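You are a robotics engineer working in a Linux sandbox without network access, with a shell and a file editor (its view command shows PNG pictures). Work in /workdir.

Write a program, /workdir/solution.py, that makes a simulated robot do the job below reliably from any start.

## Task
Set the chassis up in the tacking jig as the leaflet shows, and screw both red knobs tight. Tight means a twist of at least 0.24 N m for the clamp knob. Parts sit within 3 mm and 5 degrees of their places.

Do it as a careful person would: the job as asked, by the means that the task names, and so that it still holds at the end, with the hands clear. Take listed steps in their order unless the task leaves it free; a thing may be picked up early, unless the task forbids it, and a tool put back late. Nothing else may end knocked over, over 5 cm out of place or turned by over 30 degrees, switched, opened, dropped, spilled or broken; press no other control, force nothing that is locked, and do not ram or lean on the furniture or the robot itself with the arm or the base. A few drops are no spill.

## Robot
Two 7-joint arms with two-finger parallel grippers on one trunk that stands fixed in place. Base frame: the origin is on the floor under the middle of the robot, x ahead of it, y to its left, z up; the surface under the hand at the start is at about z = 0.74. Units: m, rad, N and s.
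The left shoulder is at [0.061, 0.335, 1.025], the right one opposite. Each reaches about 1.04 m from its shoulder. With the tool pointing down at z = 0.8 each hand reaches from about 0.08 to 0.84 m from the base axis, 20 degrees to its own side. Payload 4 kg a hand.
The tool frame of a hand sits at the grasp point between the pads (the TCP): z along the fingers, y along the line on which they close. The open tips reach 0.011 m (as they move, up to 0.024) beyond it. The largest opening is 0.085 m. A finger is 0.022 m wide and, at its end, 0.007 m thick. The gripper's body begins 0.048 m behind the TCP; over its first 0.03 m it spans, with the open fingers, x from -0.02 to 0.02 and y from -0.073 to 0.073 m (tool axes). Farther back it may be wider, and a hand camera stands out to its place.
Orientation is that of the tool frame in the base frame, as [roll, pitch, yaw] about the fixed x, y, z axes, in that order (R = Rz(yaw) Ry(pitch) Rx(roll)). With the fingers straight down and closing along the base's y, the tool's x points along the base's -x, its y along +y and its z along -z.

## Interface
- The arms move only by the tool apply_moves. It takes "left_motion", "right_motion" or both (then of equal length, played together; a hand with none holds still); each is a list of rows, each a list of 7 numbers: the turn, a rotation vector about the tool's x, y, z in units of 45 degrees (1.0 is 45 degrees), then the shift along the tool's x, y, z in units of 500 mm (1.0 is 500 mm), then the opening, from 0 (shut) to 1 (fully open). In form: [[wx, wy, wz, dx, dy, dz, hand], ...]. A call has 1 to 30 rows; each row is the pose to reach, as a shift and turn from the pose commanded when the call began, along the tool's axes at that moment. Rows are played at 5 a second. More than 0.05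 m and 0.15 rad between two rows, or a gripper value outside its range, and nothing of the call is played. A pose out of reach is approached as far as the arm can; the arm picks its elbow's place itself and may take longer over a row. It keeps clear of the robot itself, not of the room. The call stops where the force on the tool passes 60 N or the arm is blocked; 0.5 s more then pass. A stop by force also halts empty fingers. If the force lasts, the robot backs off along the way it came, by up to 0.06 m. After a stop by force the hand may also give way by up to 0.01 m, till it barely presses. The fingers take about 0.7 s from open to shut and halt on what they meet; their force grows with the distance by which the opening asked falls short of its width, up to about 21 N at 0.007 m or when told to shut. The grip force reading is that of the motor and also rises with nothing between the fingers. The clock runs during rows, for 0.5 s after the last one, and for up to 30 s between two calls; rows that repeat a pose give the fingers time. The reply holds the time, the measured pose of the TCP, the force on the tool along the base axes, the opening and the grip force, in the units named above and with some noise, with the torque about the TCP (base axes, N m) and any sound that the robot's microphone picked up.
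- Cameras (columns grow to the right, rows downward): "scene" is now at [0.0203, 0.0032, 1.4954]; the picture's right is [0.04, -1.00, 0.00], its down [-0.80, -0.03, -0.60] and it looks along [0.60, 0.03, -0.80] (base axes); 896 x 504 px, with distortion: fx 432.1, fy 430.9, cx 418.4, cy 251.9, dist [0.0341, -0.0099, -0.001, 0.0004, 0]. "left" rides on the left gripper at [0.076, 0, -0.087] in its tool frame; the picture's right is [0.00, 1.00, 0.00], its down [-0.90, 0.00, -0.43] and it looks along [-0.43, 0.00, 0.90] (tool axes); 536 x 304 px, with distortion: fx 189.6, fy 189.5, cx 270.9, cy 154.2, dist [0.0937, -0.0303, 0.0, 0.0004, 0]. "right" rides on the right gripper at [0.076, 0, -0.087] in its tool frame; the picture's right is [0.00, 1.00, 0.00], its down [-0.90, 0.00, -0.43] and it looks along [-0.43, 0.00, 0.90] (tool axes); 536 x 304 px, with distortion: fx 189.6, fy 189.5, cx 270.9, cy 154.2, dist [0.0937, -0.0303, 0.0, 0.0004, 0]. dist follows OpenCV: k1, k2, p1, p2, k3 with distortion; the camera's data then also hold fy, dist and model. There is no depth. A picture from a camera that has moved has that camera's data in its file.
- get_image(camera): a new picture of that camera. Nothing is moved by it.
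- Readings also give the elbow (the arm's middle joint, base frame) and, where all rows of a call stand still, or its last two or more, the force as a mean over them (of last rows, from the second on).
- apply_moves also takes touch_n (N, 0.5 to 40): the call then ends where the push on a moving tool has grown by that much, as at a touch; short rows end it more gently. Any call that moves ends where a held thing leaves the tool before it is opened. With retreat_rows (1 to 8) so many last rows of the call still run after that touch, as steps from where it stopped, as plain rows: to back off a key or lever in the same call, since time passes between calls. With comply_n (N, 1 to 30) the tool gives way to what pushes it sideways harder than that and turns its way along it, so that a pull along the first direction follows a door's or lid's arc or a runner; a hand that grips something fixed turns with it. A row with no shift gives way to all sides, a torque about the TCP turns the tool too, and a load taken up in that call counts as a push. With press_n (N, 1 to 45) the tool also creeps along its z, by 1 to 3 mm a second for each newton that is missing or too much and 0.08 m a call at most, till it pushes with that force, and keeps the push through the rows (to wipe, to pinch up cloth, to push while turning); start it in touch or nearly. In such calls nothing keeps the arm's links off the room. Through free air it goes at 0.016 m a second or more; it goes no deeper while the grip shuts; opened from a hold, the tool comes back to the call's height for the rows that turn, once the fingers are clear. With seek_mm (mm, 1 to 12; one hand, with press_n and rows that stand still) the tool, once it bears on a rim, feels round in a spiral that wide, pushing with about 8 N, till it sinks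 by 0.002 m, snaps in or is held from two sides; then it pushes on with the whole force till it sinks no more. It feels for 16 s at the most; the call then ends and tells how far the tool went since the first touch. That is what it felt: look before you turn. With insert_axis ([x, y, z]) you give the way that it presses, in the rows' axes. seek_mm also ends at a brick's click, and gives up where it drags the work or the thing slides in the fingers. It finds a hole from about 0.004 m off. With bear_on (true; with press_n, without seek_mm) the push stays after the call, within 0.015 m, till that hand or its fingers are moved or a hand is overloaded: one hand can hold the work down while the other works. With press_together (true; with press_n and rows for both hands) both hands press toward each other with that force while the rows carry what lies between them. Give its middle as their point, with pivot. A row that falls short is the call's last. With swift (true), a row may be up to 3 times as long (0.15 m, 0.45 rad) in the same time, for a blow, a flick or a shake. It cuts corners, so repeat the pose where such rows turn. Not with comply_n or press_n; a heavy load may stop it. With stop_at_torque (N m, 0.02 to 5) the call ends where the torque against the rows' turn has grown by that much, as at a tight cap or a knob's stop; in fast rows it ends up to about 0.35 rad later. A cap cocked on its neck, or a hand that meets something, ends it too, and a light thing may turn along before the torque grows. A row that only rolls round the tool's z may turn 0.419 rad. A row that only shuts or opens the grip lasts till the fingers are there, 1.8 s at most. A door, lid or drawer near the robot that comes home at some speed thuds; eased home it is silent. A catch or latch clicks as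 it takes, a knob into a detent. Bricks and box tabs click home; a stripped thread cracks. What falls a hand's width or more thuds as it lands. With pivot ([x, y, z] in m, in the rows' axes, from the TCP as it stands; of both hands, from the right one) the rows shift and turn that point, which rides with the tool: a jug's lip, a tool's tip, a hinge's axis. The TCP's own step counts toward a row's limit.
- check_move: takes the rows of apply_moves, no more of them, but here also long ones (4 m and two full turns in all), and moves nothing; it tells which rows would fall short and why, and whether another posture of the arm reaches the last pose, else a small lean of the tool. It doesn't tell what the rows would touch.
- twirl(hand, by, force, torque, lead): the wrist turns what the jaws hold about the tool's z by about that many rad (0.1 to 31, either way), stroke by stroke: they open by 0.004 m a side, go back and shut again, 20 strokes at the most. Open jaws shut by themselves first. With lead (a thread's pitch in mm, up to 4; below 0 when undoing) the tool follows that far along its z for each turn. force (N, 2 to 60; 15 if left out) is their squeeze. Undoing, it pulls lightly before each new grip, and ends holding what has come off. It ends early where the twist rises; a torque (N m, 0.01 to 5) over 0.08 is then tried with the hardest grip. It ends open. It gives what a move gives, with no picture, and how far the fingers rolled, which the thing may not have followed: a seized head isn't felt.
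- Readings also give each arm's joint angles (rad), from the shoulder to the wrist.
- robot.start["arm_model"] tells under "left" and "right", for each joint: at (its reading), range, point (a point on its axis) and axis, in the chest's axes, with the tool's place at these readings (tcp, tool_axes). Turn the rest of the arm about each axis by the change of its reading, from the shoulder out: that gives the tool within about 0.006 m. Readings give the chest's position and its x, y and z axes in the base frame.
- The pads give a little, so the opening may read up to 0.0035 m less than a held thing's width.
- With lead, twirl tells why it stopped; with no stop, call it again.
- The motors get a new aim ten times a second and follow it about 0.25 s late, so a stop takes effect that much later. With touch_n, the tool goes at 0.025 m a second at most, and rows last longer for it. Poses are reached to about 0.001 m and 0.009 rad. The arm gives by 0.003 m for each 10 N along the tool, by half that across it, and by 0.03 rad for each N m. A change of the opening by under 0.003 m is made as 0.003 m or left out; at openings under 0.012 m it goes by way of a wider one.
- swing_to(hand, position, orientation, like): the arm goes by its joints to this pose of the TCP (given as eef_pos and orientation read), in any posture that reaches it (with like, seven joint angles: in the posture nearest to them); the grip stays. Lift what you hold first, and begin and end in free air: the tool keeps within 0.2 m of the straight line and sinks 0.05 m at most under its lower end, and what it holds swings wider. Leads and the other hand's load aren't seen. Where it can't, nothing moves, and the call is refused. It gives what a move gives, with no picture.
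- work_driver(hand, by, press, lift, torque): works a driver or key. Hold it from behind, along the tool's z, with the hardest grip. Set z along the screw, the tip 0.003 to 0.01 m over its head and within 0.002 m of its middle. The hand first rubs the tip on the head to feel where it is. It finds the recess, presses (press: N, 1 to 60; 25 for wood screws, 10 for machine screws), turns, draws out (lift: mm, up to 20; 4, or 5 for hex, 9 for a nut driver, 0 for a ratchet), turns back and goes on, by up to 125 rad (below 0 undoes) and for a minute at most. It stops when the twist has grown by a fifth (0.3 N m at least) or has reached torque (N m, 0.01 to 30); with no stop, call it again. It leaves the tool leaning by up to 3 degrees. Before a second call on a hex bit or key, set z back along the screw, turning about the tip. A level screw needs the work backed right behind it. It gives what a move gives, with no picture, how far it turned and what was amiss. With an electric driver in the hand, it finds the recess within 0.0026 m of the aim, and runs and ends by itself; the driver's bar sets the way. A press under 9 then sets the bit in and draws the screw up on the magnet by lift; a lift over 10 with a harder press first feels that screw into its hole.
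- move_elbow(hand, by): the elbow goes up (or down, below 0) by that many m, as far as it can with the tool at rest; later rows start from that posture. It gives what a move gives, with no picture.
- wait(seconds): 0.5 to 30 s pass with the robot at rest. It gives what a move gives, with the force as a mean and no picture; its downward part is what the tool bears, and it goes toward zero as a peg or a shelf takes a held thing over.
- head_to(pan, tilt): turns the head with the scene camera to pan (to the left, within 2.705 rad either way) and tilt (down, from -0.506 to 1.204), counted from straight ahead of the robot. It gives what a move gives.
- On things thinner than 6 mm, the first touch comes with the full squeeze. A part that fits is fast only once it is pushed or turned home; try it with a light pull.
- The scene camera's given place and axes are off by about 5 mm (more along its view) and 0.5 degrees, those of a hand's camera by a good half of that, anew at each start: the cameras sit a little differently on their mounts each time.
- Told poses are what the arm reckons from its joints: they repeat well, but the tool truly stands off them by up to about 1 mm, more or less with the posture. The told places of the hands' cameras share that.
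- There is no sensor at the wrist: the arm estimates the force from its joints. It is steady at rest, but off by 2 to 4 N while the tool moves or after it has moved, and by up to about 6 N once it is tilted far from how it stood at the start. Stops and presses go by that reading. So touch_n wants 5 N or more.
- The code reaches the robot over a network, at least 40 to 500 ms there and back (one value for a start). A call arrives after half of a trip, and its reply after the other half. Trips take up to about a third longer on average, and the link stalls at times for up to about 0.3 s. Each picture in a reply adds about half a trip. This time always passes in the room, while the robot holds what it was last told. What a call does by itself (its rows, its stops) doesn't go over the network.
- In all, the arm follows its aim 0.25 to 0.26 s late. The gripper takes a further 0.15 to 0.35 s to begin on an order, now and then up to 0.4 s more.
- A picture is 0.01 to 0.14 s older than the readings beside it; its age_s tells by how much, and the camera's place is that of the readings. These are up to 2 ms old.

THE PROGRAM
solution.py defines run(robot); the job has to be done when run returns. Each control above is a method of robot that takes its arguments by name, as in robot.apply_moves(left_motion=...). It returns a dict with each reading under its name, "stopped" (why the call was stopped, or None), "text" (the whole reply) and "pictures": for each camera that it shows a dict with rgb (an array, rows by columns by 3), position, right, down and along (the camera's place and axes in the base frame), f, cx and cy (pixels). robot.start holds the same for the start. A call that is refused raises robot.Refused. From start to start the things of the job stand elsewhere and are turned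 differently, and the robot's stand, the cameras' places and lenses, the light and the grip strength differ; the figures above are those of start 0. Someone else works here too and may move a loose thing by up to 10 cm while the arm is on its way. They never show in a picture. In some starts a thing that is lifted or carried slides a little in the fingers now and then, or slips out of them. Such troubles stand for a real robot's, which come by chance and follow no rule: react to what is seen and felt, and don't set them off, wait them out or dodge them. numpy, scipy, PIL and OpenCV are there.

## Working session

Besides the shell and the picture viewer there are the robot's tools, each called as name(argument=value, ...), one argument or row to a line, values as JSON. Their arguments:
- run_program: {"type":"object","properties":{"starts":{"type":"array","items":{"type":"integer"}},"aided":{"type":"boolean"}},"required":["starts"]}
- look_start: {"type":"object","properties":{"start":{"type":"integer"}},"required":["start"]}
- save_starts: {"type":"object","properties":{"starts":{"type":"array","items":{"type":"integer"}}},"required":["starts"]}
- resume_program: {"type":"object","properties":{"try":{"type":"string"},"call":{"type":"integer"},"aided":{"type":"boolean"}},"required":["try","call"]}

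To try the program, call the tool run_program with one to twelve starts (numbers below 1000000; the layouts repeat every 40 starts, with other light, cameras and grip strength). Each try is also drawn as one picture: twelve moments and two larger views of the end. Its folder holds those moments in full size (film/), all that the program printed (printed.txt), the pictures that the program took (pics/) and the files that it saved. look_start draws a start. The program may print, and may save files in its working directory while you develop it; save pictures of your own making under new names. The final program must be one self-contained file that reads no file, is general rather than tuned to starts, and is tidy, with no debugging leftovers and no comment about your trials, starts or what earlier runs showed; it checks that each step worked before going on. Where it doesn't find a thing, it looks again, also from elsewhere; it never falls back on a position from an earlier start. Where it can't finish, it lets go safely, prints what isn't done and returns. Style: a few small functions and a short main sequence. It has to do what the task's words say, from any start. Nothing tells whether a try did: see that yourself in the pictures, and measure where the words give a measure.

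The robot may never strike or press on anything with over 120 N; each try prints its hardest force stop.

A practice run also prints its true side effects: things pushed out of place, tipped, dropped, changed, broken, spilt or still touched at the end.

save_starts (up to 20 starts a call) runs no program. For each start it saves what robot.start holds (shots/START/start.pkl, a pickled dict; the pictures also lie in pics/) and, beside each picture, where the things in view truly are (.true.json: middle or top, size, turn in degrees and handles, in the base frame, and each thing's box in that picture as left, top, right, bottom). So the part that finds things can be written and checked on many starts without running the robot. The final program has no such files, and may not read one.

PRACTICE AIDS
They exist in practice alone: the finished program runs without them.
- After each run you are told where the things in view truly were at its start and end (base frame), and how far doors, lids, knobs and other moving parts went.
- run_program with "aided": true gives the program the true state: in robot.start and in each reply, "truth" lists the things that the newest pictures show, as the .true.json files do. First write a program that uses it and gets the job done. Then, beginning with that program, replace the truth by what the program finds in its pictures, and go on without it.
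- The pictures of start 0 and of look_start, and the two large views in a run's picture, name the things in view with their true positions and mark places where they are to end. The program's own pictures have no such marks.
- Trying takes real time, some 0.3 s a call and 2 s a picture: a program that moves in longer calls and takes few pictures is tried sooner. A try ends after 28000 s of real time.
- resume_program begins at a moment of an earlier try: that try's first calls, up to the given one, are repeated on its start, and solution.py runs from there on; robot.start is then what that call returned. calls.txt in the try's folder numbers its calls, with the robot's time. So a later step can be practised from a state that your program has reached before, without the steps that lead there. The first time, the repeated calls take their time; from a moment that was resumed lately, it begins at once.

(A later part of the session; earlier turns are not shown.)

```bash
cd /workdir/dev; sed -n 1,300p p8_work.py
```

```text
# ---------------------------------------------------------------- handling parts

def seats(right, ahead, height, yaw=0):
    return [flat(s * right * MM, s * ahead * MM, height * MM, (yaw + 90 - 90 * s) * DEG) for s in ((-1, 1) if right else (1,))]


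# The leaflet's steps: the part, its seats on the jig, and how far above its seat it first meets the others.
STEPS = [('bar', seats(72, 0, -4, 90), 0.004), ('pin', seats(48, 24, -12), 0.012), ('channel', seats(0, 0, 8), 0.024),
         ('boss', seats(48, 24, 10), 0.022), ('wall', seats(72, 0, 10, 90), 0.038), ('divider', seats(24, 0, 10, 90), 0.038),
         ('spine', seats(0, 0, 10), 0.038), ('post', seats(134, 0, -12), 0.012), ('strap', seats(105, 0, 48), 0.032),
         ('washer', seats(104, 0, 58), 0.022), ('knob', seats(104, 0, 62), 0.018)]
TOUCH, PITCH, TORQUE = 7, 1.25, 0.33


def look_again(cell, part, plan):
    """Finds the part closely from where the hand will come down on it."""
    arm, others = plan.arm, cell.besides(part)
    arm.opening = max(plan.opening, 0.04)
    views = close_views(cell, arm, part.middle, plan.pick[:3, :3], 0.075 if part.kind in MATERIAL else 0.11)
    if part.askew:
        score, T = refit(part.kind, part.T, views, near(others, part.middle, 0.08))
    elif part.kind in MATERIAL:
        score, T = recognise(part.kind, part.middle[:2], views, others, height_map(others), cell.misses)
    else:
        T, score = fit_pose(part.kind, part.T, views, (3, 3, 0.3, 0, 0, 2), (5, 3, 2, 2), near(others, part.middle, 0.05))
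    log('again', part.kind, round(score, 2), (Thing(part.kind, T).middle - part.middle) * 1000, 'tilt', round(tilt_of(T) / DEG), len(views), true(Thing(part.kind, T)))  #DBG
    views and keep(views[-1], part.kind, T, 'again')  #DBG
    if score < LEAST_LIKENESS[part.kind] - 0.1 * part.askew:
        cell.misses.append(Thing(part.kind, part.T))
        raise Trouble(f'the {part.kind} is no longer where it was', part if part.askew else None)
    part.T = T


def rise(arm, by, step=0.01):
    drive(arm, arm.between(arm.aim, shifted(arm.aim, Z * by), step))


def close_on(arm, part, plan):
    """Shuts the fingers; tells whether they hold the part, which is then the arm's load."""
    arm.grip(0)
    log('gap', arm.gap, arm.force)  #DBG
    if max(plan.width - 2.5 * MM, MM) < arm.gap < plan.width + 2 * MM:
        hold = inverse(arm.T) @ plan.start
        arm.load, arm.hold = part, shifted(hold, Y * ((inverse(plan.pick) @ plan.start)[1, 3] - hold[1, 3]))
    return arm.load is part


def way_out(T):
    """The direction between the pads that comes nearest to straight up."""
    return unit(Z - T[2, 1] * T[:3, 1])


def take(cell, part, plan):
    """Comes down on the part and closes the fingers on it; where it is thin and lies flat, they go on down to the floor."""
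    arm, out = plan.arm, way_out(plan.pick)
    thin = part.kind == 'washer' or (part.on_side and part.kind in PLATES)
    shut_tips, open_tips = ((apply(plan.pick, gripper(round(gap / MM))[0].cloud) @ out).min() for gap in (plan.width, plan.opening))
    to_floor = thin * max(shut_tips - (part.cloud @ out).min() + 1.5 * MM, 0)
    arm.opening = plan.opening
    travel(cell, arm, arm.drawn_in(shifted(plan.pick, out * ((part.cloud @ out).max() - open_tips + 0.008))))
    stopped = arm.move(shifted(plan.pick, -out * to_floor), 0.005, touch_n=TOUCH)
    log('down', (arm.T[:3, 3] - plan.pick[:3, 3]) * 1000, stopped)  #DBG
    if (arm.T - plan.pick)[:3, 3] @ out > 0.002 or not close_on(arm, part, plan):
        cell.misses.append(Thing(part.kind, part.T))
        let_go(arm, plan.opening)
        raise Trouble(f'the fingers did not get hold of the {part.kind}', part)


def let_go(arm, opening):
    arm.load = None
    arm.grip(opening)
    away = way_out(arm.aim) * (0.03 + 0.03 * abs(arm.aim[2, 1]))
    drive(arm, arm.between(arm.aim, shifted(arm.aim, away), 0.01))


def check_hold(arm, view):
    """Measures how the load sits in the fingers, as far as the hand's own camera can tell."""
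    kind, axes = arm.load.kind, arm.T[:3, :3]
    if kind == 'channel':
        guesses, spread = [pose(R=turn(droop * DEG * X)) for droop in (0, -1, 1, -2, 2)], (0.7, 0.7, 0.7, 0.7, 0.7, 0.5)
    elif kind in PLATES and abs(arm.hold[2, 1]) > 0.7:
        guesses, spread = [np.eye(4)], (2, 0.7, 1, 2, 3, 1)
    else:
        guesses, spread = [pose(y * MM * Y) for y in (0, -0.7, 0.7)], (0.3, 0.7, 0, 0, 0, 0.5)
    fits = [fit_pose(kind, arm.T @ guess @ arm.hold, [view], spread, (3, 2, 2), axes=axes) for guess in guesses]
    for drop in np.arange(4, 25, 2) * MM if kind in MATERIAL and fits[0][1] < 0.65 else ():
        T, share = fit_pose(kind, shifted(arm.T @ arm.hold, -Z * drop), [view], (0.3, 0.7, 0.7, 0, 1, 0.5), (3, 2, 2), axes=axes)
        fits.append((T, share - 0.15))
    T, share = max(fits, key=lambda found: found[1])
    log('hold', round(share, 2), delta(kind, T, arm.T @ arm.hold, axes), arm.gap, true(Thing(kind, T)))  #DBG
    keep(view, kind, T, 'hold')  #DBG
    if share > 0.4:
        arm.hold = inverse(arm.T) @ T


def line_up(cell, arm, target, entry):
    """Brings the load just over its way in; gives the target as this arm sees it there."""
    placed, aim, views = [thing for thing in cell.things if thing.placed], target, []
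    for height in (entry + 0.03, entry + 0.006):
        T = arm.drawn_in(shifted(aim, Z * height) @ inverse(arm.hold))
        drive(arm, arm.between(arm.aim, T, 0.01)) if views else travel(cell, arm, T)
        views.append(arm.look())
        check_hold(arm, views[-1])
        hiding = placed + [Thing(arm.load.kind, arm.T @ arm.hold)]
        moved = fit_pose('jig', cell.jig, views, (2, 2, 0.7, 0.1, 0.1, 0.3), (5, 3, 2, 2), hiding)[0] @ inverse(cell.jig)
        log('jig', (moved @ target - target)[:3, 3] * 1000, yaw_of(moved) / DEG, 'bias', arm.bias * 1000)  #DBG
        for channel in cell.every('channel') if arm.load.kind in PLATES else ():  # it has some play on the pins
            moved = fit_pose('channel', moved @ channel.T, views, (1, 1, 0.3, 0.1, 0.1, 0.4), (3, 2, 2),
                             [thing for thing in hiding if thing is not channel])[0] @ inverse(channel.T)
            log('channel', (moved @ target - target)[:3, 3] * 1000, yaw_of(moved) / DEG)  #DBG
        aim = moved @ target
    return aim


def lower(arm, target, start, beyond=2.5 * MM, touch=TOUCH):
    """Lowers the load from `start` above the target until it touches; gives how far above the target it then is."""
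    T = target @ inverse(arm.hold)
    drive(arm, arm.between(arm.aim, arm.drawn_in(shifted(T, Z * start)), 0.005))
    stopped = arm.move(shifted(T, -Z * beyond), 0.003, touch_n=touch)
    log('lower', (arm.T @ arm.hold - target)[:3, 3] * 1000, turn_of(arm.T[:3, :3] @ T[:3, :3].T) / DEG, arm.force, bool(stopped))  #DBG
    return arm.T[2, 3] - T[2, 3]


def feel_in(arm, target):
    arm.play([arm.aim] * 3, press_n=10, seek_mm=3, insert_axis=(-arm.aim[2, :3]).tolist())
    log('seek', (arm.T @ arm.hold - target)[:3, 3] * 1000, arm.force, arm.reply['stopped'])  #DBG
    return (arm.T @ arm.hold - target)[2, 3]


def lay_bar(arm, target):
    """Dips one end of a bar into its pocket, draws it against the pocket's end, and lets the other end down."""
    lead = target[:3, 0] * np.copysign(1, inverse(arm.hold)[0, 3])
    dipped = shifted(turned(target, 3 * DEG * np.cross(Z, lead), target[:3, 3] + 0.055 * lead), -0.004 * lead)
    if lower(arm, dipped, 0.007) > 1.7 * MM:
        feel_in(arm, dipped)
    stopped = arm.move(shifted(arm.aim, 0.012 * lead), 0.002, touch_n=10)
    off = (arm.T @ arm.hold - target)[:3, 3] @ lead
    log('draw', off * 1000, arm.force, bool(stopped))  #DBG
    target = shifted(target, lead * np.clip(off - 0.3 * MM, -0.003, 0.003))
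    lower(arm, target, 0.002)
    return feel_in(arm, target)


def stand_aside(cell, arm, target):
    """Stands the load on a bare place of the table, tilted as it is at the target."""
    stops = np.array([resting(arm.load.kind, turn(yaw * DEG * Z) @ target[:3, :3], spot)
                      for spot in free_spots(cell, arm.load) for yaw in range(0, 360, 45)])
    tools, heights = stops @ inverse(arm.hold), widened(height_map(cell.besides(arm.load)), 0.008)
    for stop in stops[np.argsort(strain(arm, tools, 45 * DEG, 0.03) + 20 * ~above(heights, tools, bulk(arm), -3 * MM))[:3]]:
        with contextlib.suppress(Trouble):
            if arm.load:
                travel(cell, arm, arm.drawn_in(shifted(stop, Z * 0.025) @ inverse(arm.hold)))
                lower(arm, stop, 0.025, 0.012, 14)
                arm.load.T = stop
            return


def meeting_pose(arm):
    """Where a plate is shown: in mid-air, with its face toward this arm and its top edge toward the other."""
    return pose((0.45, 0, 0.89), turn(arm.sign * 40 * DEG * X))


@contextlib.contextmanager
def showing(cell, arm, T):
    """Keeps the arm at the tool pose T while the other one comes to its load."""
    travel(cell, arm, T)
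    arm.load.T, arm.parked = arm.T @ arm.hold, True
    try:
        yield cell.other(arm)
    finally:
        arm.parked = False


def inspect_plate(cell, arm):
    """Measures how a plate has slid in the fingers with the other hand's camera, since their own sees it edge-on."""
    plate, face_on = arm.load, meeting_pose(cell.other(arm))
    tools = face_on @ symmetries(plate.kind) @ inverse(arm.hold)
    with showing(cell, arm, tools[strain(arm, tools, 45 * DEG, 0).argmin()]) as other:
        other.opening = WIDE
        views = close_views(cell, other, plate.middle, tool_axes(0, arm.sign * 40 * DEG * X), 0.1)
    guesses = [shifted(turned(plate.T, tilt * DEG * plate.T[:3, 1], arm.T[:3, 3]), plate.T[:3, :3] @ (x, 0, z) * MM)
               for tilt in range(-15, 16, 5) for x in range(-8, 9, 4) for z in range(-12, 9, 4)]
    fits = [fit_pose(plate.kind, T, views, (3, 1, 3, 0.3, 4, 0.3), (4, 3, 2, 2), axes=plate.T[:3, :3]) for T in guesses]
    T, share = max(fits, key=lambda found: found[1])
    log('INSPECT', round(share, 2), delta(plate.kind, T, plate.T, plate.T[:3, :3]), true(Thing(plate.kind, T)))  #DBG
    views and [keep(view, plate.kind, T, 'inspect') for view in views]  #DBG
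    if share > 0.45:
        arm.hold = inverse(arm.T) @ T
        arm.hold[1, 3] = 0


def insert(cell, arm, target, entry):
    """Brings the load to its seat and lowers it home, feeling for the way in where it sticks."""
    kind = arm.load.kind
    home = -4 * MM if kind == 'knob' else 2.5 * MM if kind == 'bar' else 4.5 * MM
    for attempt in range(4 if kind in PLATES else 2):
        if kind in PLATES and (attempt or arm.load.askew):
            inspect_plate(cell, arm)
        aim = line_up(cell, arm, target, entry)
        short = lay_bar(arm, aim) if kind == 'bar' else lower(arm, aim, entry + 0.003)
        for _ in range(2):
            if short > min(home, 2.5 * MM):
                short = feel_in(arm, aim)
        if short < home:
            return
        rise(arm, entry + 0.01 - short, 0.005)
    raise Trouble(f'the {kind} did not go into its seat')


def set_down(cell, arm, target):
    travel(cell, arm, arm.drawn_in(shifted(target, Z * 0.025) @ inverse(arm.hold)))
    lower(arm, target, 0.012)


def come_to_rest(kind, T):
    """Where a part ends that is let go at T, just over the table."""
    tilt = min(np.array(RESTS[kind]) * DEG, key=lambda rest: abs(rest - tilt_of(T)))
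    return resting(kind, turn(yaw_of(T) * Z) @ turn(tilt * X), Thing(kind, T).middle[:2])


def screw_tight(arm, seat):
    """Turns the knob in the fingers down its stud until the twist has risen to the torque."""
    home = shifted(arm.T, Z * (seat - arm.T @ arm.hold)[2, 3])
    arm.load, arm.opening = None, 0.044
    for _ in range(14):
        stopped = arm.call('twirl', hand=arm.side, by=6, lead=PITCH, torque=TORQUE)
        log('twirl', (arm.T - home)[:3, 3] * 1000, arm.joints[6], arm.gap, stopped, said(arm))  #DBG
        if stopped and 'torque asked' in stopped:
            return
        upright = turn(np.cross(arm.T[:3, 2], home[:3, 2])) @ arm.T[:3, :3]  # the hand drifts from stroke to stroke
        arm.play([pose(home[:3, 3], upright)] * 2)
    raise Trouble('the knob does not get tight')


def press_on(cell, point, headings, draw=0 * Z):
    """Presses shut fingers on the top of what stands at the point, and may draw it along; gives how much too high it is."""
    heights = height_map(cell.things)
    crowded, rest = widened(heights, 0.005), gripper(0)[1].cloud
    tip = np.stack(np.meshgrid(np.arange(-10, 11) * MM, np.arange(-6, 7) * MM, tip_length(0)), -1).reshape(-1, 3)
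    for arm in sorted(cell.arms, key=lambda arm: arm.parked):
        outward = np.cross(unit((point - arm.shoulder) * (1, 1, 0)), Z)
        leans = [lean * DEG * turn(way * DEG * Z) @ outward for lean in range(0, 50 if draw.any() else 40, 5)
                 for way in (range(0, 360, 45) if draw.any() else [0])]
        options = [pose(point, tool_axes(heading, lean)) @ pose(-tip_length(0) * Z) for lean in leans for heading in headings]
        options = np.array([shifted(T, Z * (height_at(heights, apply(T, tip)) - apply(T, tip)[:, 2]).max()) for T in options])
        free = above(crowded, options, rest, 0.008) & above(crowded, pose(draw) @ options, rest, 0.008)
        costs = np.where(free, strain(arm, options, 30 * DEG, 0.02) + 500 * options[:, 2, 3] * draw.any(), np.inf)
        if costs.min() < np.inf:
            T, arm.opening = options[costs.argmin()], 0
            travel(cell, arm, shifted(T, Z * 0.02))
            arm.move(shifted(T, -Z * 0.008), 0.003, touch_n=10)
            excess = arm.T[2, 3] - T[2, 3]
            if draw.any():
                arm.move(shifted(arm.aim, draw), 0.003, press_n=8)
            rise(arm, T[2, 3] + 0.02 - arm.aim[2, 3])
            return excess
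    raise Trouble('a part is out of reach')


def press_home(cell, part):
    """Presses both ends of a bar or plate home and feels whether they are; if not, it counts as loose again."""
    arm_length = 0.035 if part.kind in ('wall', 'divider') else 0.046
    ends = apply(part.T, [(s * arm_length, 0, SHAPES[part.kind].height) for s in (1, -1)])
    for _ in range(2):
        excess = np.array([press_on(cell, end, yaw_of(part.T) + np.array([90, -90]) * DEG) for end in ends])
        log('PRESS', part.kind, excess * 1000, true(part))  #DBG
        if abs(excess).max() < (2 if part.kind == 'bar' else 2.7) * MM:
            return
    part.placed, part.askew = False, True
    part.T = shifted(turned(part.T, np.arctan2(excess[1] - excess[0], 2 * arm_length) * part.T[:3, 1], ends.mean(0)), Z * excess.mean())
    log('UNSEATED', part.kind)  #DBG
    if excess.min() < -3 * MM:
        raise Trouble(f'the {part.kind} is not in its seat', part)


def check_seat(cell, arm, part):
    """Looks whether a part that has been let go is in its seat; if not, it counts as loose again."""
    kind, seat = part.kind, part.T
    others = [thing for thing in cell.besides(part) if thing.placed or thing.kind == 'jig']
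    arm.opening = max(arm.opening, 0.04)
    for axes in (arm.aim[:3, :3], turn(50 * DEG * arm.sign * Z) @ facing_axes(arm, part.middle)):
        views = close_views(cell, arm, part.middle, axes, 0.09)
        firm, share = fit_pose(kind, seat, views, (0.7, 0.7, 0.5, 0.5, 0.5, 0.5), (3, 2, 2), others)
        free, better = fit_pose(kind, seat, views, (3, 3, 3, 4, 4, 4), (6, 4, 3, 2, 2), others)
        log('SEAT', kind, round(share, 2), delta(kind, firm, seat), '|', round(better, 2), delta(kind, free, seat), true(part))  #DBG
        views and keep(views[-1], kind, free, 'seat')  #DBG
        if share > max(0.5, better - 0.2) and np.linalg.norm((firm - seat)[:3, 3]) < 3 * MM:
            return
    part.T, part.placed, part.askew = free, False, True
    log('UNSEATED', kind)  #DBG
    if better < 0.5:
        raise Trouble(f'the {kind} is not in its seat', part)


@contextlib.contextmanager
def carrying(cell, plan):
    """Lifts the load and lets go of it afterwards; after a trouble it first puts it down on the table."""
    arm, taken = plan.arm, plan.start
```

```bash
cd /workdir/dev; sed -n 301,600p p8_work.py; cat p9_debug.py
```

```text
    try:
        rise(arm, 0.02, 0.005)
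        yield arm.load
    except Trouble:
        if arm.load:
            stand_aside(cell, arm, taken)
        raise
    finally:
        let_go(arm, plan.opening)


def pass_in_front(cell, arm, target):
    """Takes the load round the chassis instead of over it, if the target is on its other side."""
    here, there = (apply(inverse(cell.jig), T[:3, 3]) for T in (arm.aim, target))
    if here[0] * np.sign(there[0]) < 0.08:
        travel(cell, arm, shifted(target, apply(cell.jig, (there[0], -0.12, 0.09)) - target[:3, 3]) @ inverse(arm.hold))


def deliver(cell, plan, target, entry):
    """Takes the load to a target on the table or, with an entry height, to its seat in the jig."""
    arm, aim = plan.arm, plan.place @ inverse(plan.pick) @ plan.start
    with carrying(cell, plan) as part:
        if not entry:
            set_down(cell, arm, aim)
            part.T, part.askew = come_to_rest(part.kind, target), part.kind in PLATES
            return
        if part.kind in ('channel', 'post', 'strap', 'washer', 'knob'):
            pass_in_front(cell, arm, aim)
        insert(cell, arm, aim, entry - release_height(part.kind, entry))
        if part.kind == 'knob':
            screw_tight(arm, target)
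        part.T, part.placed, part.askew = target, True, False
    press_home(cell, part) if part.kind in ('bar',) + PLATES else check_seat(cell, arm, part)


def pick_up(cell, part, plan, target=None, entry=None, other_hand=None):
    """Takes the part as a close look shows it; gives the plan for that, or None if it lies less handily than thought."""
    look_again(cell, part, plan)
    planned, plan = plan.cost, plan_transfer([plan.arm], part, cell.besides(part), target, entry, other_hand)
    if cost_of(plan) < planned + 1.5:
        log('PLAN', part.kind, plan.arm.side, round(plan.cost, 2), 'lean', np.arcsin([plan.pick[2, 0], (plan.pick if target is None else plan.place)[2, 0]]) / DEG, 'head', round(yaw_of(plan.pick) / DEG), (inverse(plan.start) @ plan.pick @ pose(Z * tip_length(plan.width)))[:3, 3] * 1000, 'swing', round(np.linalg.norm(turn_of(plan.start[:3, :3].T @ part.T[:3, :3])) / DEG), 'from', part.middle, 'to', target is not None and target[:3, 3], 'seat' if entry else 'stop', plan.arm.reply['time'])  #DBG
        take(cell, part, plan)
        return plan


def transfer(cell, part, plan, target, entry=None):
    plan = pick_up(cell, part, plan, target, entry)
    if plan:
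        deliver(cell, plan, target, entry)


def hand_over(cell, plate, plan, goal, entry):
    """Pinches a plate that lies flat by its edges, and passes it to the other hand, which takes it to the goal."""
    giver, plan = plan.arm, pick_up(cell, plate, plan, meeting_pose(plan.arm))
    if not plan:
        return
    with carrying(cell, plan), showing(cell, giver, plan.place) as taker:
        check_hold(giver, giver.look())
        plate.T, plate.askew = giver.T @ giver.hold, True
        in_the_way = apply(giver.T, np.vstack([shape.cloud for shape in gripper(round(plan.opening / MM))]))
        onward = plan_transfer([taker], plate, cell.besides(plate), goal, entry, in_the_way)
        onward = onward and pick_up(cell, plate, onward, goal, entry, in_the_way)
        if not onward:
            raise Trouble(f'the {plate.kind} could not be handed over')
    deliver(cell, onward, goal, entry)


def pull_rack(cell):
    """Draws the rack a little closer, by one of its middle plates, if the spine plate stands far beyond reach."""
    if cell.rack_pulled or not cell.every('rack') or not cell.loose('spine'):
        return
    rack, spine = cell.every('rack')[0], cell.loose('spine')[0]
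    arm, T = nearer_arm(cell, spine.middle), pose(spine.middle + 0.03 * Z, tool_axes(0))
    beyond = (arm.drawn_in(T) - T)[:3, 3]
    by = unit(beyond) * min(np.linalg.norm(beyond) - 0.005, 0.038)
    handle = min(cell.loose(*PLATES), key=lambda plate: np.linalg.norm(plate.middle - rack.middle))
    plan = np.linalg.norm(beyond) > 0.02 and plan_transfer([arm], handle, cell.besides(handle))
    plan = plan and pick_up(cell, handle, plan)
    if plan:
        cell.rack_pulled, before = True, arm.T
        arm.move(shifted(arm.aim, by), 0.004, touch_n=20)
        log('pull', by * 1000, (arm.T - before)[:3, 3] * 1000, arm.force)  #DBG
        for thing in [rack] + cell.loose(*PLATES):
            thing.T = shifted(thing.T, (arm.T - before)[:3, 3] * (1, 1, 0))
        let_go(arm, plan.opening)


# ---------------------------------------------------------------- choosing the next move

def free_spots(cell, part):
    """Bare places on the table that both arms reach, the handiest first."""
    bare = height_at(height_map(cell.things), BENCH) < TABLE + MM
    room = cv2.distanceTransform(bare.astype(np.uint8), cv2.DIST_L2, 5) * CELL - SHAPES[part.kind].radius
    cost = np.linalg.norm(BENCH - (0.46, 0), axis=2) + 4 * np.maximum(0.055 - room, 0) + (BENCH[..., 0] < cell.jig[0, 3] - 0.29) + (room < 0.015)
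    for _ in range(3):
        spot = BENCH[np.unravel_index(cost.argmin(), cost.shape)]
        cost[np.linalg.norm(BENCH - spot, axis=2) < 0.08] = np.inf
        yield spot


def stopover_tilts(part):
    """The tilts at which a part may be put down on its way, each with the height from which it is then let fall flat."""
    if part.kind in PLATES:
        return [(90 * DEG, 0.002)] if part.on_side else [((145 if part.on_head else 35) * DEG, 0.002)]
    if part.on_side:
        return [(44 * DEG, 0.002)]
    overturned = part.T[2, 2] < 0.5 and (part.kind == 'knob' or part.T[2, 2] > -0.5)
    return [(0, 0), (90 * DEG, 0)] if part.kind in ROUND and overturned else [(0, 0)]


def onward_cost(cell, part, others, goal, entry):
    """What it takes to bring a part from a stopover to the goal, by way of another one if it does not stand upright."""
    if part.kind in PLATES:
        return 0
    if tilt_of(part.T) > 45 * DEG:
        return 1 + cost_of(plan_transfer(cell.arms, part, others, resting(part.kind, np.eye(3), part.middle[:2])))
    return cost_of(plan_transfer(cell.arms, part, others, goal, entry))


def find_stopover(cell, part, goal=None, entry=None):
    """A plan that brings the part to a free place from which it can go on to the goal: (cost from there, plan, place)."""
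    kind, others = part.kind, cell.besides(part)
    if not plan_transfer(cell.arms, part, others):
        return None
    for spot in free_spots(cell, part):
        options = []
        for tilt, drop in stopover_tilts(part):
            for yaw in headings(kind, tilt, 45):
                stop = resting(kind, turn(yaw * Z) @ turn(tilt * X), spot, TABLE + drop)
                first = plan_transfer(cell.arms, part, others, stop)
                onward = first and onward_cost(cell, Thing(kind, come_to_rest(kind, stop)), others, goal, entry)
                if first and onward < cost_of(None):
                    options.append((first.cost + onward, (onward, first, stop)))
        if options:
            return min(options, key=lambda option: option[0])[1]


def draw_free(cell, part):
    """Draws a part that the fingers can't get round a little way toward open ground, and finds it there."""
    ground, cloud = height_map(cell.besides(part)), part.cloud
    room = cv2.distanceTransform((ground < cloud[:, 2].min() + 3 * MM).astype(np.uint8), cv2.DIST_L2, 5).clip(max=40)

    def merit(way):
        climb = max((height_at(ground, cloud + way * share) - cloud[:, 2]).max() for share in (0.3, 0.6, 1))
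        return height_at(room, cloud + way).mean() - 10 * max(climb / MM - 2, 0) - 100 * way[0]

    way = max((length * turn(yaw * DEG * Z)[0] for yaw in range(0, 360, 15) for length in (0.02, 0.04)), key=merit)
    log('DRAW', part.kind, part.middle * 1000, way * 1000, merit(way))  #DBG
    cell.misses.append(Thing(part.kind, part.T))
    press_on(cell, part.middle, np.arange(0, 360, 30) * DEG, way)
    part.T = shifted(part.T, way)
    raise Trouble(f'the {part.kind} had too little room around it', part)


def put_aside(cell, parts):
    """Moves the first of these parts that a hand can get at to a free place; failing that, it draws the last one free."""
    for part in parts:
        stopover = find_stopover(cell, part)
        if stopover:
            return transfer(cell, part, *stopover[1:])
    draw_free(cell, parts[-1])


def riders(cell, base):
    """The loose parts that lie on this thing."""
    covered = widened(height_map([base]), 0.005)
    return [part for part in cell.loose() if height_at(covered, part.middle) > TABLE + MM and
            part.cloud[:, 2].min() > base.cloud[:, 2].min()]


def crowding(cell, part):
    """The loose parts that leave the hand too little room to take this one, the nearest first."""
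    others = cell.besides(part)
    close = [other for other in near(cell.loose(*MOVABLE), part.middle, 0.12) if other is not part]
    close.sort(key=lambda other: np.linalg.norm(other.middle - part.middle))
    limit = cost_of(plan_transfer(cell.arms, part, others)) - 2
    for groups in ([[other] for other in close], [close]):
        for group in groups:
            if limit > 0 and cost_of(plan_transfer(cell.arms, part, [thing for thing in others if thing not in group])) < limit:
                return group
    return []


def hemmed_in(cell):
    """The loose parts that will be hard to get at once the parts before them are in the jig."""
    fixed, built = [thing for thing in cell.things if thing not in cell.loose()], []
    for kind, goal, _ in open_seats(cell):
        for part in near(cell.loose(kind), cell.jig[:3, 3], 0.22) if kind in MOVABLE else ():
            if cost_of(plan_transfer(cell.arms, part, fixed + built)) > cost_of(plan_transfer(cell.arms, part, fixed)) + 1.5:
                yield part
        built.append(Thing(kind, goal))


def advance(cell, kind, goal, entry):
    """Does the next thing that brings a part of this kind to the goal."""
    if not cell.loose(kind):
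        raise Trouble(f'no {kind} was found')
    part = min(cell.loose(kind), key=lambda part: np.linalg.norm(part.middle - goal[:3, 3]) - part.askew)
    in_the_way = [other for other in riders(cell, cell.things[0]) + riders(cell, part) if other is not part]
    if in_the_way:
        return put_aside(cell, in_the_way)
    if times_missed(part, cell.misses) == 2 and (part.askew or kind in MATERIAL):
        return draw_free(cell, part)
    if kind in PLATES and part.on_side:
        plan = min((plan_transfer([arm], part, cell.besides(part), meeting_pose(arm)) for arm in cell.arms), key=cost_of)
        return hand_over(cell, part, plan, goal, entry) if cost_of(plan) < 7 else put_aside(cell, [part])
    plan = plan_transfer(cell.arms, part, cell.besides(part), goal, entry)
    unhandy = cost_of(plan) + 5 * part.askew if kind not in PLATES else 0 if plan or not part.askew else 99
    stopover = unhandy > 2 and find_stopover(cell, part, goal, entry)
    if stopover and stopover[0] < unhandy - 1:
        plan, goal, entry = *stopover[1:], None
    in_the_way = crowding(cell, part) if cost_of(plan) > 3 else []
    if in_the_way or not plan:
        return put_aside(cell, in_the_way + [part])
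    transfer(cell, part, plan, goal, entry)


def open_seats(cell):
    """The seats that are still empty, in the leaflet's order."""
    jig = np.eye(4) if cell.jig is None else cell.jig
    return [(kind, jig @ seat, entry) for kind, places, entry in STEPS
            for seat in places[sum(thing.placed for thing in cell.every(kind)):]]


def assemble(cell):
    for _ in range(6):
        part = next(hemmed_in(cell), None)
        if part is None:
            break
        put_aside(cell, riders(cell, part) + [part] + crowding(cell, part))
    for kind, goal, entry in open_seats(cell):
        if kind == 'wall':
            pull_rack(cell)
        left = len(open_seats(cell))
        for _ in range(8):
            advance(cell, kind, goal, entry)
            if len(open_seats(cell)) < left:
                break
        else:
            raise Trouble(f'the {kind} did not get to its seat')


def work(cell):
    """Assembles the parts; after a trouble it looks over the bench again, for as long as that gets it further."""
    to_do, lost = [], None
    while not to_do or (to_do[-1] and to_do.count(to_do[-1]) < 12):
        try:
            if cell.jig is None:
                find_jig(cell)
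            if not (lost and find_again(cell, lost)) or to_do.count(to_do[-1]) % 3 == 0:
                survey(cell)
            assemble(cell)
        except Trouble as trouble:
            print(f'Looking again: {trouble}')
            lost = trouble.part
            log('TROUBLE', trouble, cell.arms[0].reply['time'], cell.arms[1].reply['time'])  #DBG
        except Exception:  #DBG
            log('CRASH', traceback.format_exc()); print('CRASH'); break  #DBG
        to_do.append(len(open_seats(cell)))


def run(robot):
    cell = Cell(robot)
    start_log(cell)  #DBG
    for arm in cell.arms:
        with contextlib.suppress(Trouble):
            arm.swing_home()
    work(cell)
    for arm in cell.arms:
        with contextlib.suppress(Trouble):
            park(cell, arm)
    left = [kind for kind, _, _ in open_seats(cell)]
    print(f'Not in place: {", ".join(left)}' if left else 'The chassis is set up and both knobs are tight.')
    end_log(cell)  #DBG


import pickle, time, os, traceback  #DBG
np.set_printoptions(precision=2, suppress=True, linewidth=200)  #DBG
KEPT, LOOKS, STATE = [], [], {'truth': None, 'calls': 0}  #DBG
def log(*a):  #DBG
    with open('log.txt', 'a') as f: print(f'[{len(LOOKS)}]', *[round(float(x), 4) if isinstance(x, (float, np.floating)) else x for x in a], file=f)  #DBG
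def keep(view, kind, T, tag): KEPT.append((getattr(view, 'index', -1), kind, T.copy(), tag))  #DBG
def delta(kind, T, T0, axes=np.eye(3)): return f'{(Thing(kind, T).middle - Thing(kind, T0).middle) @ axes * 1000}{(turn_of(T[:3, :3] @ T0[:3, :3].T) @ axes / DEG).round(1)}'  #DBG
def said(arm): return ' / '.join(l for l in arm.reply['text'].split('\n') if l and not l.startswith(('left_', 'right_', 'time', 'chest', 'head')))[:400]  #DBG
def true(part):  #DBG
    c = [t for t in STATE['truth'] or [] if part.kind in t['name'] and (part.kind != 'pin' or 'locating' in t['name'])]  #DBG
    if not c: return ''  #DBG
    t = min(c, key=lambda t: np.linalg.norm(t['centre'] - part.middle))  #DBG
    return f"TRUE {((t['centre'] - part.middle) * 1000).round(1)} t{t.get('tilt')}"  #DBG
def start_log(cell):  #DBG
    STATE['t0'] = time.time(); plain = Arm.look; shot = cell.robot.get_image  #DBG
    def get_image(**k):  #DBG
        r = shot(**k); t = r.get('truth'); STATE['truth'] = t['things'] if isinstance(t, dict) else t; return r  #DBG
    cell.robot.get_image = get_image  #DBG
    def look(arm):  #DBG
        v = plain(arm); v.index = len(LOOKS)  #DBG
        LOOKS.append(dict(rgb=v.rgb.astype(np.uint8), told=v.told, focal=v.focal, centre=v.centre, dist=v.dist, mount=arm.mount, tool=v.tool, gap=v.gap, side=arm.side, hold=arm.hold, load=arm.load and arm.load.kind, truth=STATE['truth'], things=[(t.kind, t.T, t.placed) for t in cell.things], reply={k: x for k, x in arm.reply.items() if k.startswith(arm.side) or k == 'time'}))  #DBG
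        return v  #DBG
    Arm.look = look  #DBG
def end_log(cell):  #DBG
    pickle.dump((LOOKS, KEPT, cell.jig), open('looks.pkl', 'wb')); log('END', round(time.time() - STATE['t0']), 'cpu', round(time.process_time()))  #DBG
    print('placed', sum(t.placed for t in cell.things), 'jig', cell.jig is not None and cell.jig[:2, 3] * 1000)  #DBG
```

```bash
cd /workdir/dev; cat lk.py; cat smoke.py; cat t24.py; cat t28.py; cat ev.sh; cat lg.sh; grep -n "^\[11[5-9]\]\|^\[12[0-2]\]" ../runs/020_start15/log.txt | cut -c1-220
```

```text
from h import *
def looks(run):
    L,K,jig=pickle.load(open(glob.glob(f'/workdir/runs/{run}/looks.pkl')[0],'rb'))
    V=[]
    for l in L:
        t=l['told']; v=View(dict(right=t[:3,0],down=t[:3,1],along=t[:3,2],position=t[:3,3],f=l['focal'][0],fy=l['focal'][1],cx=l['centre'][0],cy=l['centre'][1],dist=l['dist'],rgb=l['rgb']),l['mount'],l['tool'],l['gap']); v.info=l; V.append(v)
    return V,K,jig
def things_of(v):
    o=[]
    for k,T,p in v.info['things']:
        t=Thing(k,T); t.placed=p; o.append(t)
    return o
def crop(v,P,size=420,margin=14,dots=True):
    u=v.project(P); c=(u.min(0)+u.max(0))/2; h=max((u.max(0)-u.min(0)).max()/2+margin,20); s=size/(2*h)
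    M=np.array([[s,0,size/2-s*c[0]],[0,s,size/2-s*c[1]]]); im=cv2.warpAffine(v.rgb.astype(np.uint8),M,(size,size),flags=cv2.INTER_CUBIC)
    if dots:
        for p in u@M[:,:2].T+M[:,2]: cv2.circle(im,(int(p[0]*16),int(p[1]*16)),14,(255,0,255),-1,cv2.LINE_AA,4)
    return im
def grid(ims,n,path):
    h=max(i.shape[0] for i in ims); w=max(i.shape[1] for i in ims); rows=(len(ims)+n-1)//n
    o=np.zeros((rows*h,n*w,3),np.uint8)
    for k,i in enumerate(ims): o[k//n*h:k//n*h+i.shape[0],k%n*w:k%n*w+i.shape[1]]=i
    cv2.imwrite(path,o[...,::-1])
def label(im,t):
    im=np.ascontiguousarray(im); cv2.putText(im,t,(4,16),0,0.5,(0,0,0),3); cv2.putText(im,t,(4,16),0,0.5,(255,255,0),1); return im
def cell_at(run,i):
    V,K,jig=looks(run); s=int(run.split('start')[1])
    cell=Cell(FakeRobot(0,s%40) if False else FakeRobot(s%40)); cell.jig=jig; cell.things=things_of(V[i-1]); return cell,V
if __name__=='__main__':
    # lk.py run kept|raw idx...   (indices as in the log, 1-based)
    V,K,jig=looks(sys.argv[1]); ids=[int(a) for a in sys.argv[3:]]; ims=[]
    if sys.argv[2]=='raw':
        ims=[label(cv2.resize(V[i-1].rgb.astype(np.uint8),None,fx=1.4,fy=1.4,interpolation=cv2.INTER_CUBIC),str(i)) for i in ids]; grid(ims,2,'/workdir/v/a.png')
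    else:
        for i,kind,T,tag in K:
            if i+1 in ids: ims.append(label(crop(V[i],apply(T,visible_edges(kind,T,V[i])[:,:3]),380),f'{i+1} {kind} {tag}'))
        grid(ims,4,'/workdir/v/a.png')
# kinematic stand-in: control flow and routes only, vision is stubbed
from lk import *
import h
LOG=[]
h.log=lambda *a:LOG.append(a); h.keep=lambda *a:None; h.end_log=lambda c:None
def start_log(cell): STATE['cell']=cell
h.start_log=start_log
class Kin:
    class Refused(Exception): pass
    def __init__(s,st):
        s.start=FakeRobot(st).start; s.time=0; s.calls=0; s.arm={k:Arm(s,k) for k in ('left','right')}; s.T={k:a.T.copy() for k,a in s.arm.items()}; s.gap=dict(left=.085,right=.085); s.j7={k:a.joints[6] for k,a in s.arm.items()}; s.worst=1
    def reply(s,stopped=None):
        r=dict(stopped=stopped,text='',time=round(s.time,1)); s.calls+=1
        for k,T in s.T.items(): r.update({k+'_eef_pos':T[:3,3],k+'_orientation':Rotation.from_matrix(T[:3,:3]).as_euler('xyz'),k+'_finger_gap':s.gap[k],k+'_joint angles':EASY_POSTURE[:6]+[s.j7[k]],k+'_ft_force':[0,0,0]})
        return r
    def apply_moves(s,left_motion=None,right_motion=None,**o):
        k='left' if left_motion else 'right'; rows=np.array(left_motion or right_motion); assert len(rows)<=30; T0=last=s.T[k]; a=s.arm[k]
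        for r in rows:
            T=T0@pose(r[3:6]*.5,turn(r[:3]*45*DEG))
            if np.linalg.norm((T-last)[:3,3])>0.05 or np.linalg.norm(turn_of(T[:3,:3].T@last[:3,:3]))>0.15: raise s.Refused('row too long')
            last=T; s.j7[k]+=wrap(-a.sign*a.posture(T)[2]-s.j7[k]); s.worst=min(s.worst,a.elbow_lead(T))
            if abs(s.j7[k])>3.05: print('   j7 limit',k,T[:3,3])
        s.T[k]=shifted(last,-Z*0.004*('seek_mm' in o)+Z*0.008*(o.get('touch_n')==10 and not STATE['cell'].arms[k=='right'].load)); s.gap[k]=rows[-1,6]*WIDE if rows[-1,6]>0 else STATE['width']; s.time+=0.2*len(rows)+0.7
        return s.reply()
    def swing_to(s,hand,position,orientation,like): s.T[hand]=pose(position,tool_axes(0)); s.j7[hand]=0.35; return s.reply()
    def twirl(s,hand,**o): return s.reply('the twist at the wrist rose to the torque asked for')
    def get_image(s,camera):
        p=dict(s.start['pictures'][camera])
        if camera!='scene': C=s.T[camera]@inverse(s.arm[camera].tool_from_camera); p.update(position=C[:3,3],right=C[:3,0],down=C[:3,1],along=C[:3,2])
        return {'pictures':{camera:p}}
take0=h.take
def take(cell,part,plan): STATE['width']=plan.width; take0(cell,part,plan)
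h.take=take
h.fit_pose=lambda kind,T,*a,**k:(T,0.9)
h.recognise=lambda kind,spot,*a:(0.9,min(STATE['cell'].loose(kind),key=lambda p:np.linalg.norm(p.middle[:2]-spot)).T)
for a in sys.argv[1:]:
    things=[Thing(k,T) for k,T in (pickle.load(open(f'/tmp/things{a}.pkl','rb')))]
    h.search_bench=lambda *a:(1,things[0].T); h.calibrate=lambda v,T:(T,1)
    def find_missing(cell,views): cell.things=things
    h.find_missing=find_missing; LOG.clear(); r=Kin(int(a)%40); t0=time.time(); print(a,end=' '); h.run(r)
    print('   sim',round(r.time),'calls',r.calls,'lead',round(r.worst,3),'cpu',round(time.time()-t0),'stops',sum(l[0]=='PLAN' and 'stop' in [x for x in l if isinstance(x,str)] for l in LOG),flush=True)
    for l in LOG:
        if l[0]=='CRASH': print(l[1])
from lk import *
import h
for s in (0,22,5,24):
    things=[Thing(k,T) for k,T in pickle.load(open(f'/tmp/things{s}.pkl','rb'))]
    cell=Cell(FakeRobot(s)); cell.jig=things[0].T; cell.things=[t for t in things if t.kind in('jig','rack','block','leaflet','bin')]
    print(s,cell.jig[:3,3])
    for kind,goal,entry in open_seats(cell):
        if kind in PLATES:
            out=[]
            for giver in cell.arms:
                for yaw in (20,):
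                  for flip in (90,):
                    plate=Thing(kind,resting(kind,turn(yaw*DEG*Z)@turn(flip*DEG*X),(0.45,giver.sign*0.2)))
                    plan=plan_transfer([giver],plate,cell.things,meeting_pose(giver))
                    if not plan: out.append('noplan'); continue
                    held=Thing(kind,plan.place@inverse(plan.pick)@plan.start,True)
                    hand=apply(plan.place,np.vstack([shape.cloud for shape in gripper(round(plan.opening/MM))]))
                    on=plan_transfer([cell.other(giver)],held,cell.things,goal,entry,hand)
                    out.append(f'{giver.side[0]} {plan.cost:.1f}/{cost_of(on):.1f}'+(f' g{((inverse(on.start)@on.pick@pose(Z*tip_length(on.width)))[[0,2],3]*1000).round()}' if on else ''))
            print("  ",kind,*out,sep=" | ",flush=True)
        t=Thing(kind,goal); t.placed=True; cell.things.append(t)
from lk import *
import h
h.log=lambda *a:print('   ',*a)
def show(name):
    def f(cell,part,*a): print('   ->',name,part.kind,[(round(x.cost,2),x.arm.side) if isinstance(x,Plan) else x[:3,3] if isinstance(x,np.ndarray) and x.shape==(4,4) else x for x in a])
    return f
h.transfer=show('transfer'); h.hand_over=show('hand_over'); h.press_on=lambda *a:print('   press',a[1],a[3])
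def go(run,i,kind,T,askew=True,drop=0.08):
    cell,V=cell_at(run,i); del V; p=Thing(kind,T,askew)
    cell.things=[t for t in cell.things if t.placed or t.kind!=kind or np.linalg.norm((t.middle-p.middle)[:2])>drop]+[p]
    k,goal,entry=open_seats(cell)[0]; t0=time.time(); print(run,kind,k,p.on_side,p.on_head)
    try: advance(cell,k,goal,entry)
    except Trouble as e: print('   T',e)
    print('   ',round(time.time()-t0),'s',flush=True)
def at(kind,mid,yaw,roll=0,pitch=0):
    R=turn(yaw*DEG*Z)@turn(pitch*DEG*Y)@turn(roll*DEG*X); return pose(np.array(mid)-R@SHAPES[kind].middle,R)
go('019_start18',101,'bar',at('bar',(0.778,-0.203,0.757),55,88,10))
go('019_start10',101,'wall',at('wall',(0.678,0.19,0.759),8))
go('019_start10',101,'wall',at('wall',(0.678,0.19,0.759),8,180))
go('019_start10',101,'wall',at('wall',(0.67,0.176,0.741),0,90))
go('019_start10',101,'wall',at('wall',(0.67,0.02,0.809),3,90))
go('019_start15',49,'channel',at('channel',(0.494,0.136,0.772),109,-9,3))
go('019_start26',53,'channel',at('channel',(0.636,-0.029,0.818),83,0,-30))
go('019_start25',66,'channel',at('channel',(0.62,0.101,0.788),90))
go('019_start24',176,'washer',at('washer',(0.636,-0.123,0.762),0),False)
#!/bin/sh
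# ev.sh run [from] [to]: the recovery events
grep -E 'DROP|ASKEW|TROUBLE|DRAW|PLAN|again|UNSEATED|INSPECT|END|CRASH' /workdir/runs/$1/log.txt | awk -F'[][]' -v a=${2:-0} -v b=${3:-99999} '$2>=a && $2<=b' | sed -e 's/  */ /g' -e 's/\[ /[/g' -e 's/ \]/]/g' -e 's/-0\. /0 /g' -e 's/-0\.\]/0]/g' -e 's/\b0\. /0 /g' -e 's/\b0\.\]/0]/g' -e 's/ trace / tr /' -e 's/slipped out of the fingers.*/slipped/' | cut -c1-${W:-170}
#!/bin/sh
# lg.sh run pattern [before] [after]
grep -v -e ' jig ' -e ' large ' -e ' plate ' /workdir/runs/$1/log.txt | sed -e 's/  */ /g' -e 's/\[ /[/g' -e 's/-0\. /0 /g' -e 's/-0\.\]/0]/g' -e 's/\b0\. /0 /g' -e 's/\b0\.\]/0]/g' -e 's/stopped in row . (.* hand): it sank and bears.*/SANK/' | grep -E -B${3:-0} -A${4:-0} "$2" | cut -c1-${W:-260}
154:[116] again channel 0.9 [-0.71 -0.5   0.45] tilt 0 2 
155:[116] PLAN channel left 0.1 lean [0. 0.] head -45 [-0. 49. 15.] swing 0 from [ 0.39 -0.07  0.76] to [0.62 0.05 0.77] seat 1033.5
156:[116] down [ 0.27 -0.68 -0.06] None
157:[116] gap 0.002 [ 0.9 -0.3  0.7]
158:[117] hold 0.66 [ 0.04  0.35 -0.66][0.2 0.2 0.2] 0.002 
159:[117] jig [-0.49 -0.    0.16] -0.133 bias [ 0.4  -1.15  0.19]
160:[118] hold 0.55 [0.23 0.54 2.01][-1.4 -0.8 -0.2] 0.002 
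161:[118] jig [-0.45 -0.    0.28] -0.1511 bias [ 0.4  -0.94  0.24]
162:[118] lower [0.24 0.03 9.78] [ 0.46 -0.27 -0.04] [-0.1 -0.1 -1.4] True
163:[118] seek [ 0.46 -1.36  9.78] [-1.6  4.5  2.9] None
164:[118] seek [-1.84  0.15 10.91] [ 3.7 -1.2  3.6] None
165:[118] redrive left [-1.9  -0.1  -6.19] [ 0.1   0.99 -0.87  1.32  0.81  1.16  0.56]
166:[119] hold 0.65 [-0.04 -0.15 -0.06][ 0.6 -0.2 -0. ] 0.002 TRUE [ 1.1  1.5 -9.5] t1
167:[119] jig [-0.49 -0.    0.29] -0.2206 bias [ 0.35 -0.85  0.19]
168:[120] hold 0.56 [-0.03  0.18  1.56][-0.9  0.1  0.1] 0.002 TRUE [ 0.6  1.6 -7.7] t1
169:[120] jig [-0.44 -0.01  0.31] -0.2246 bias [ 0.35 -0.9   0.1 ]
170:[120] lower [-0.34  0.19  8.4 ] [ 0.48 -0.05  0.02] [ 0.1 -0.6 -2.6] True
171:[120] seek [-2.67 -1.19  9.13] [ 3.2 -0.1 -1.4] stopped in row 3 (left hand): it sank and bears again, or is held from two sides; the commanded pose is now the measured one
172:[120] seek [-0.49  0.43  9.03] [0.5 0.8 5.3] None
173:[120] redrive left [-0.5  -1.2  -2.77] [ 0.11  0.97 -0.84  1.31  0.76  1.13  0.56]
174:[120] lower [ 0.27 -0.32  8.23] [ 0.17  0.   -0.12] [-0.2  0.8 -0.4] True
175:[120] TROUBLE the channel did not go into its seat 1141.2 949.7
```

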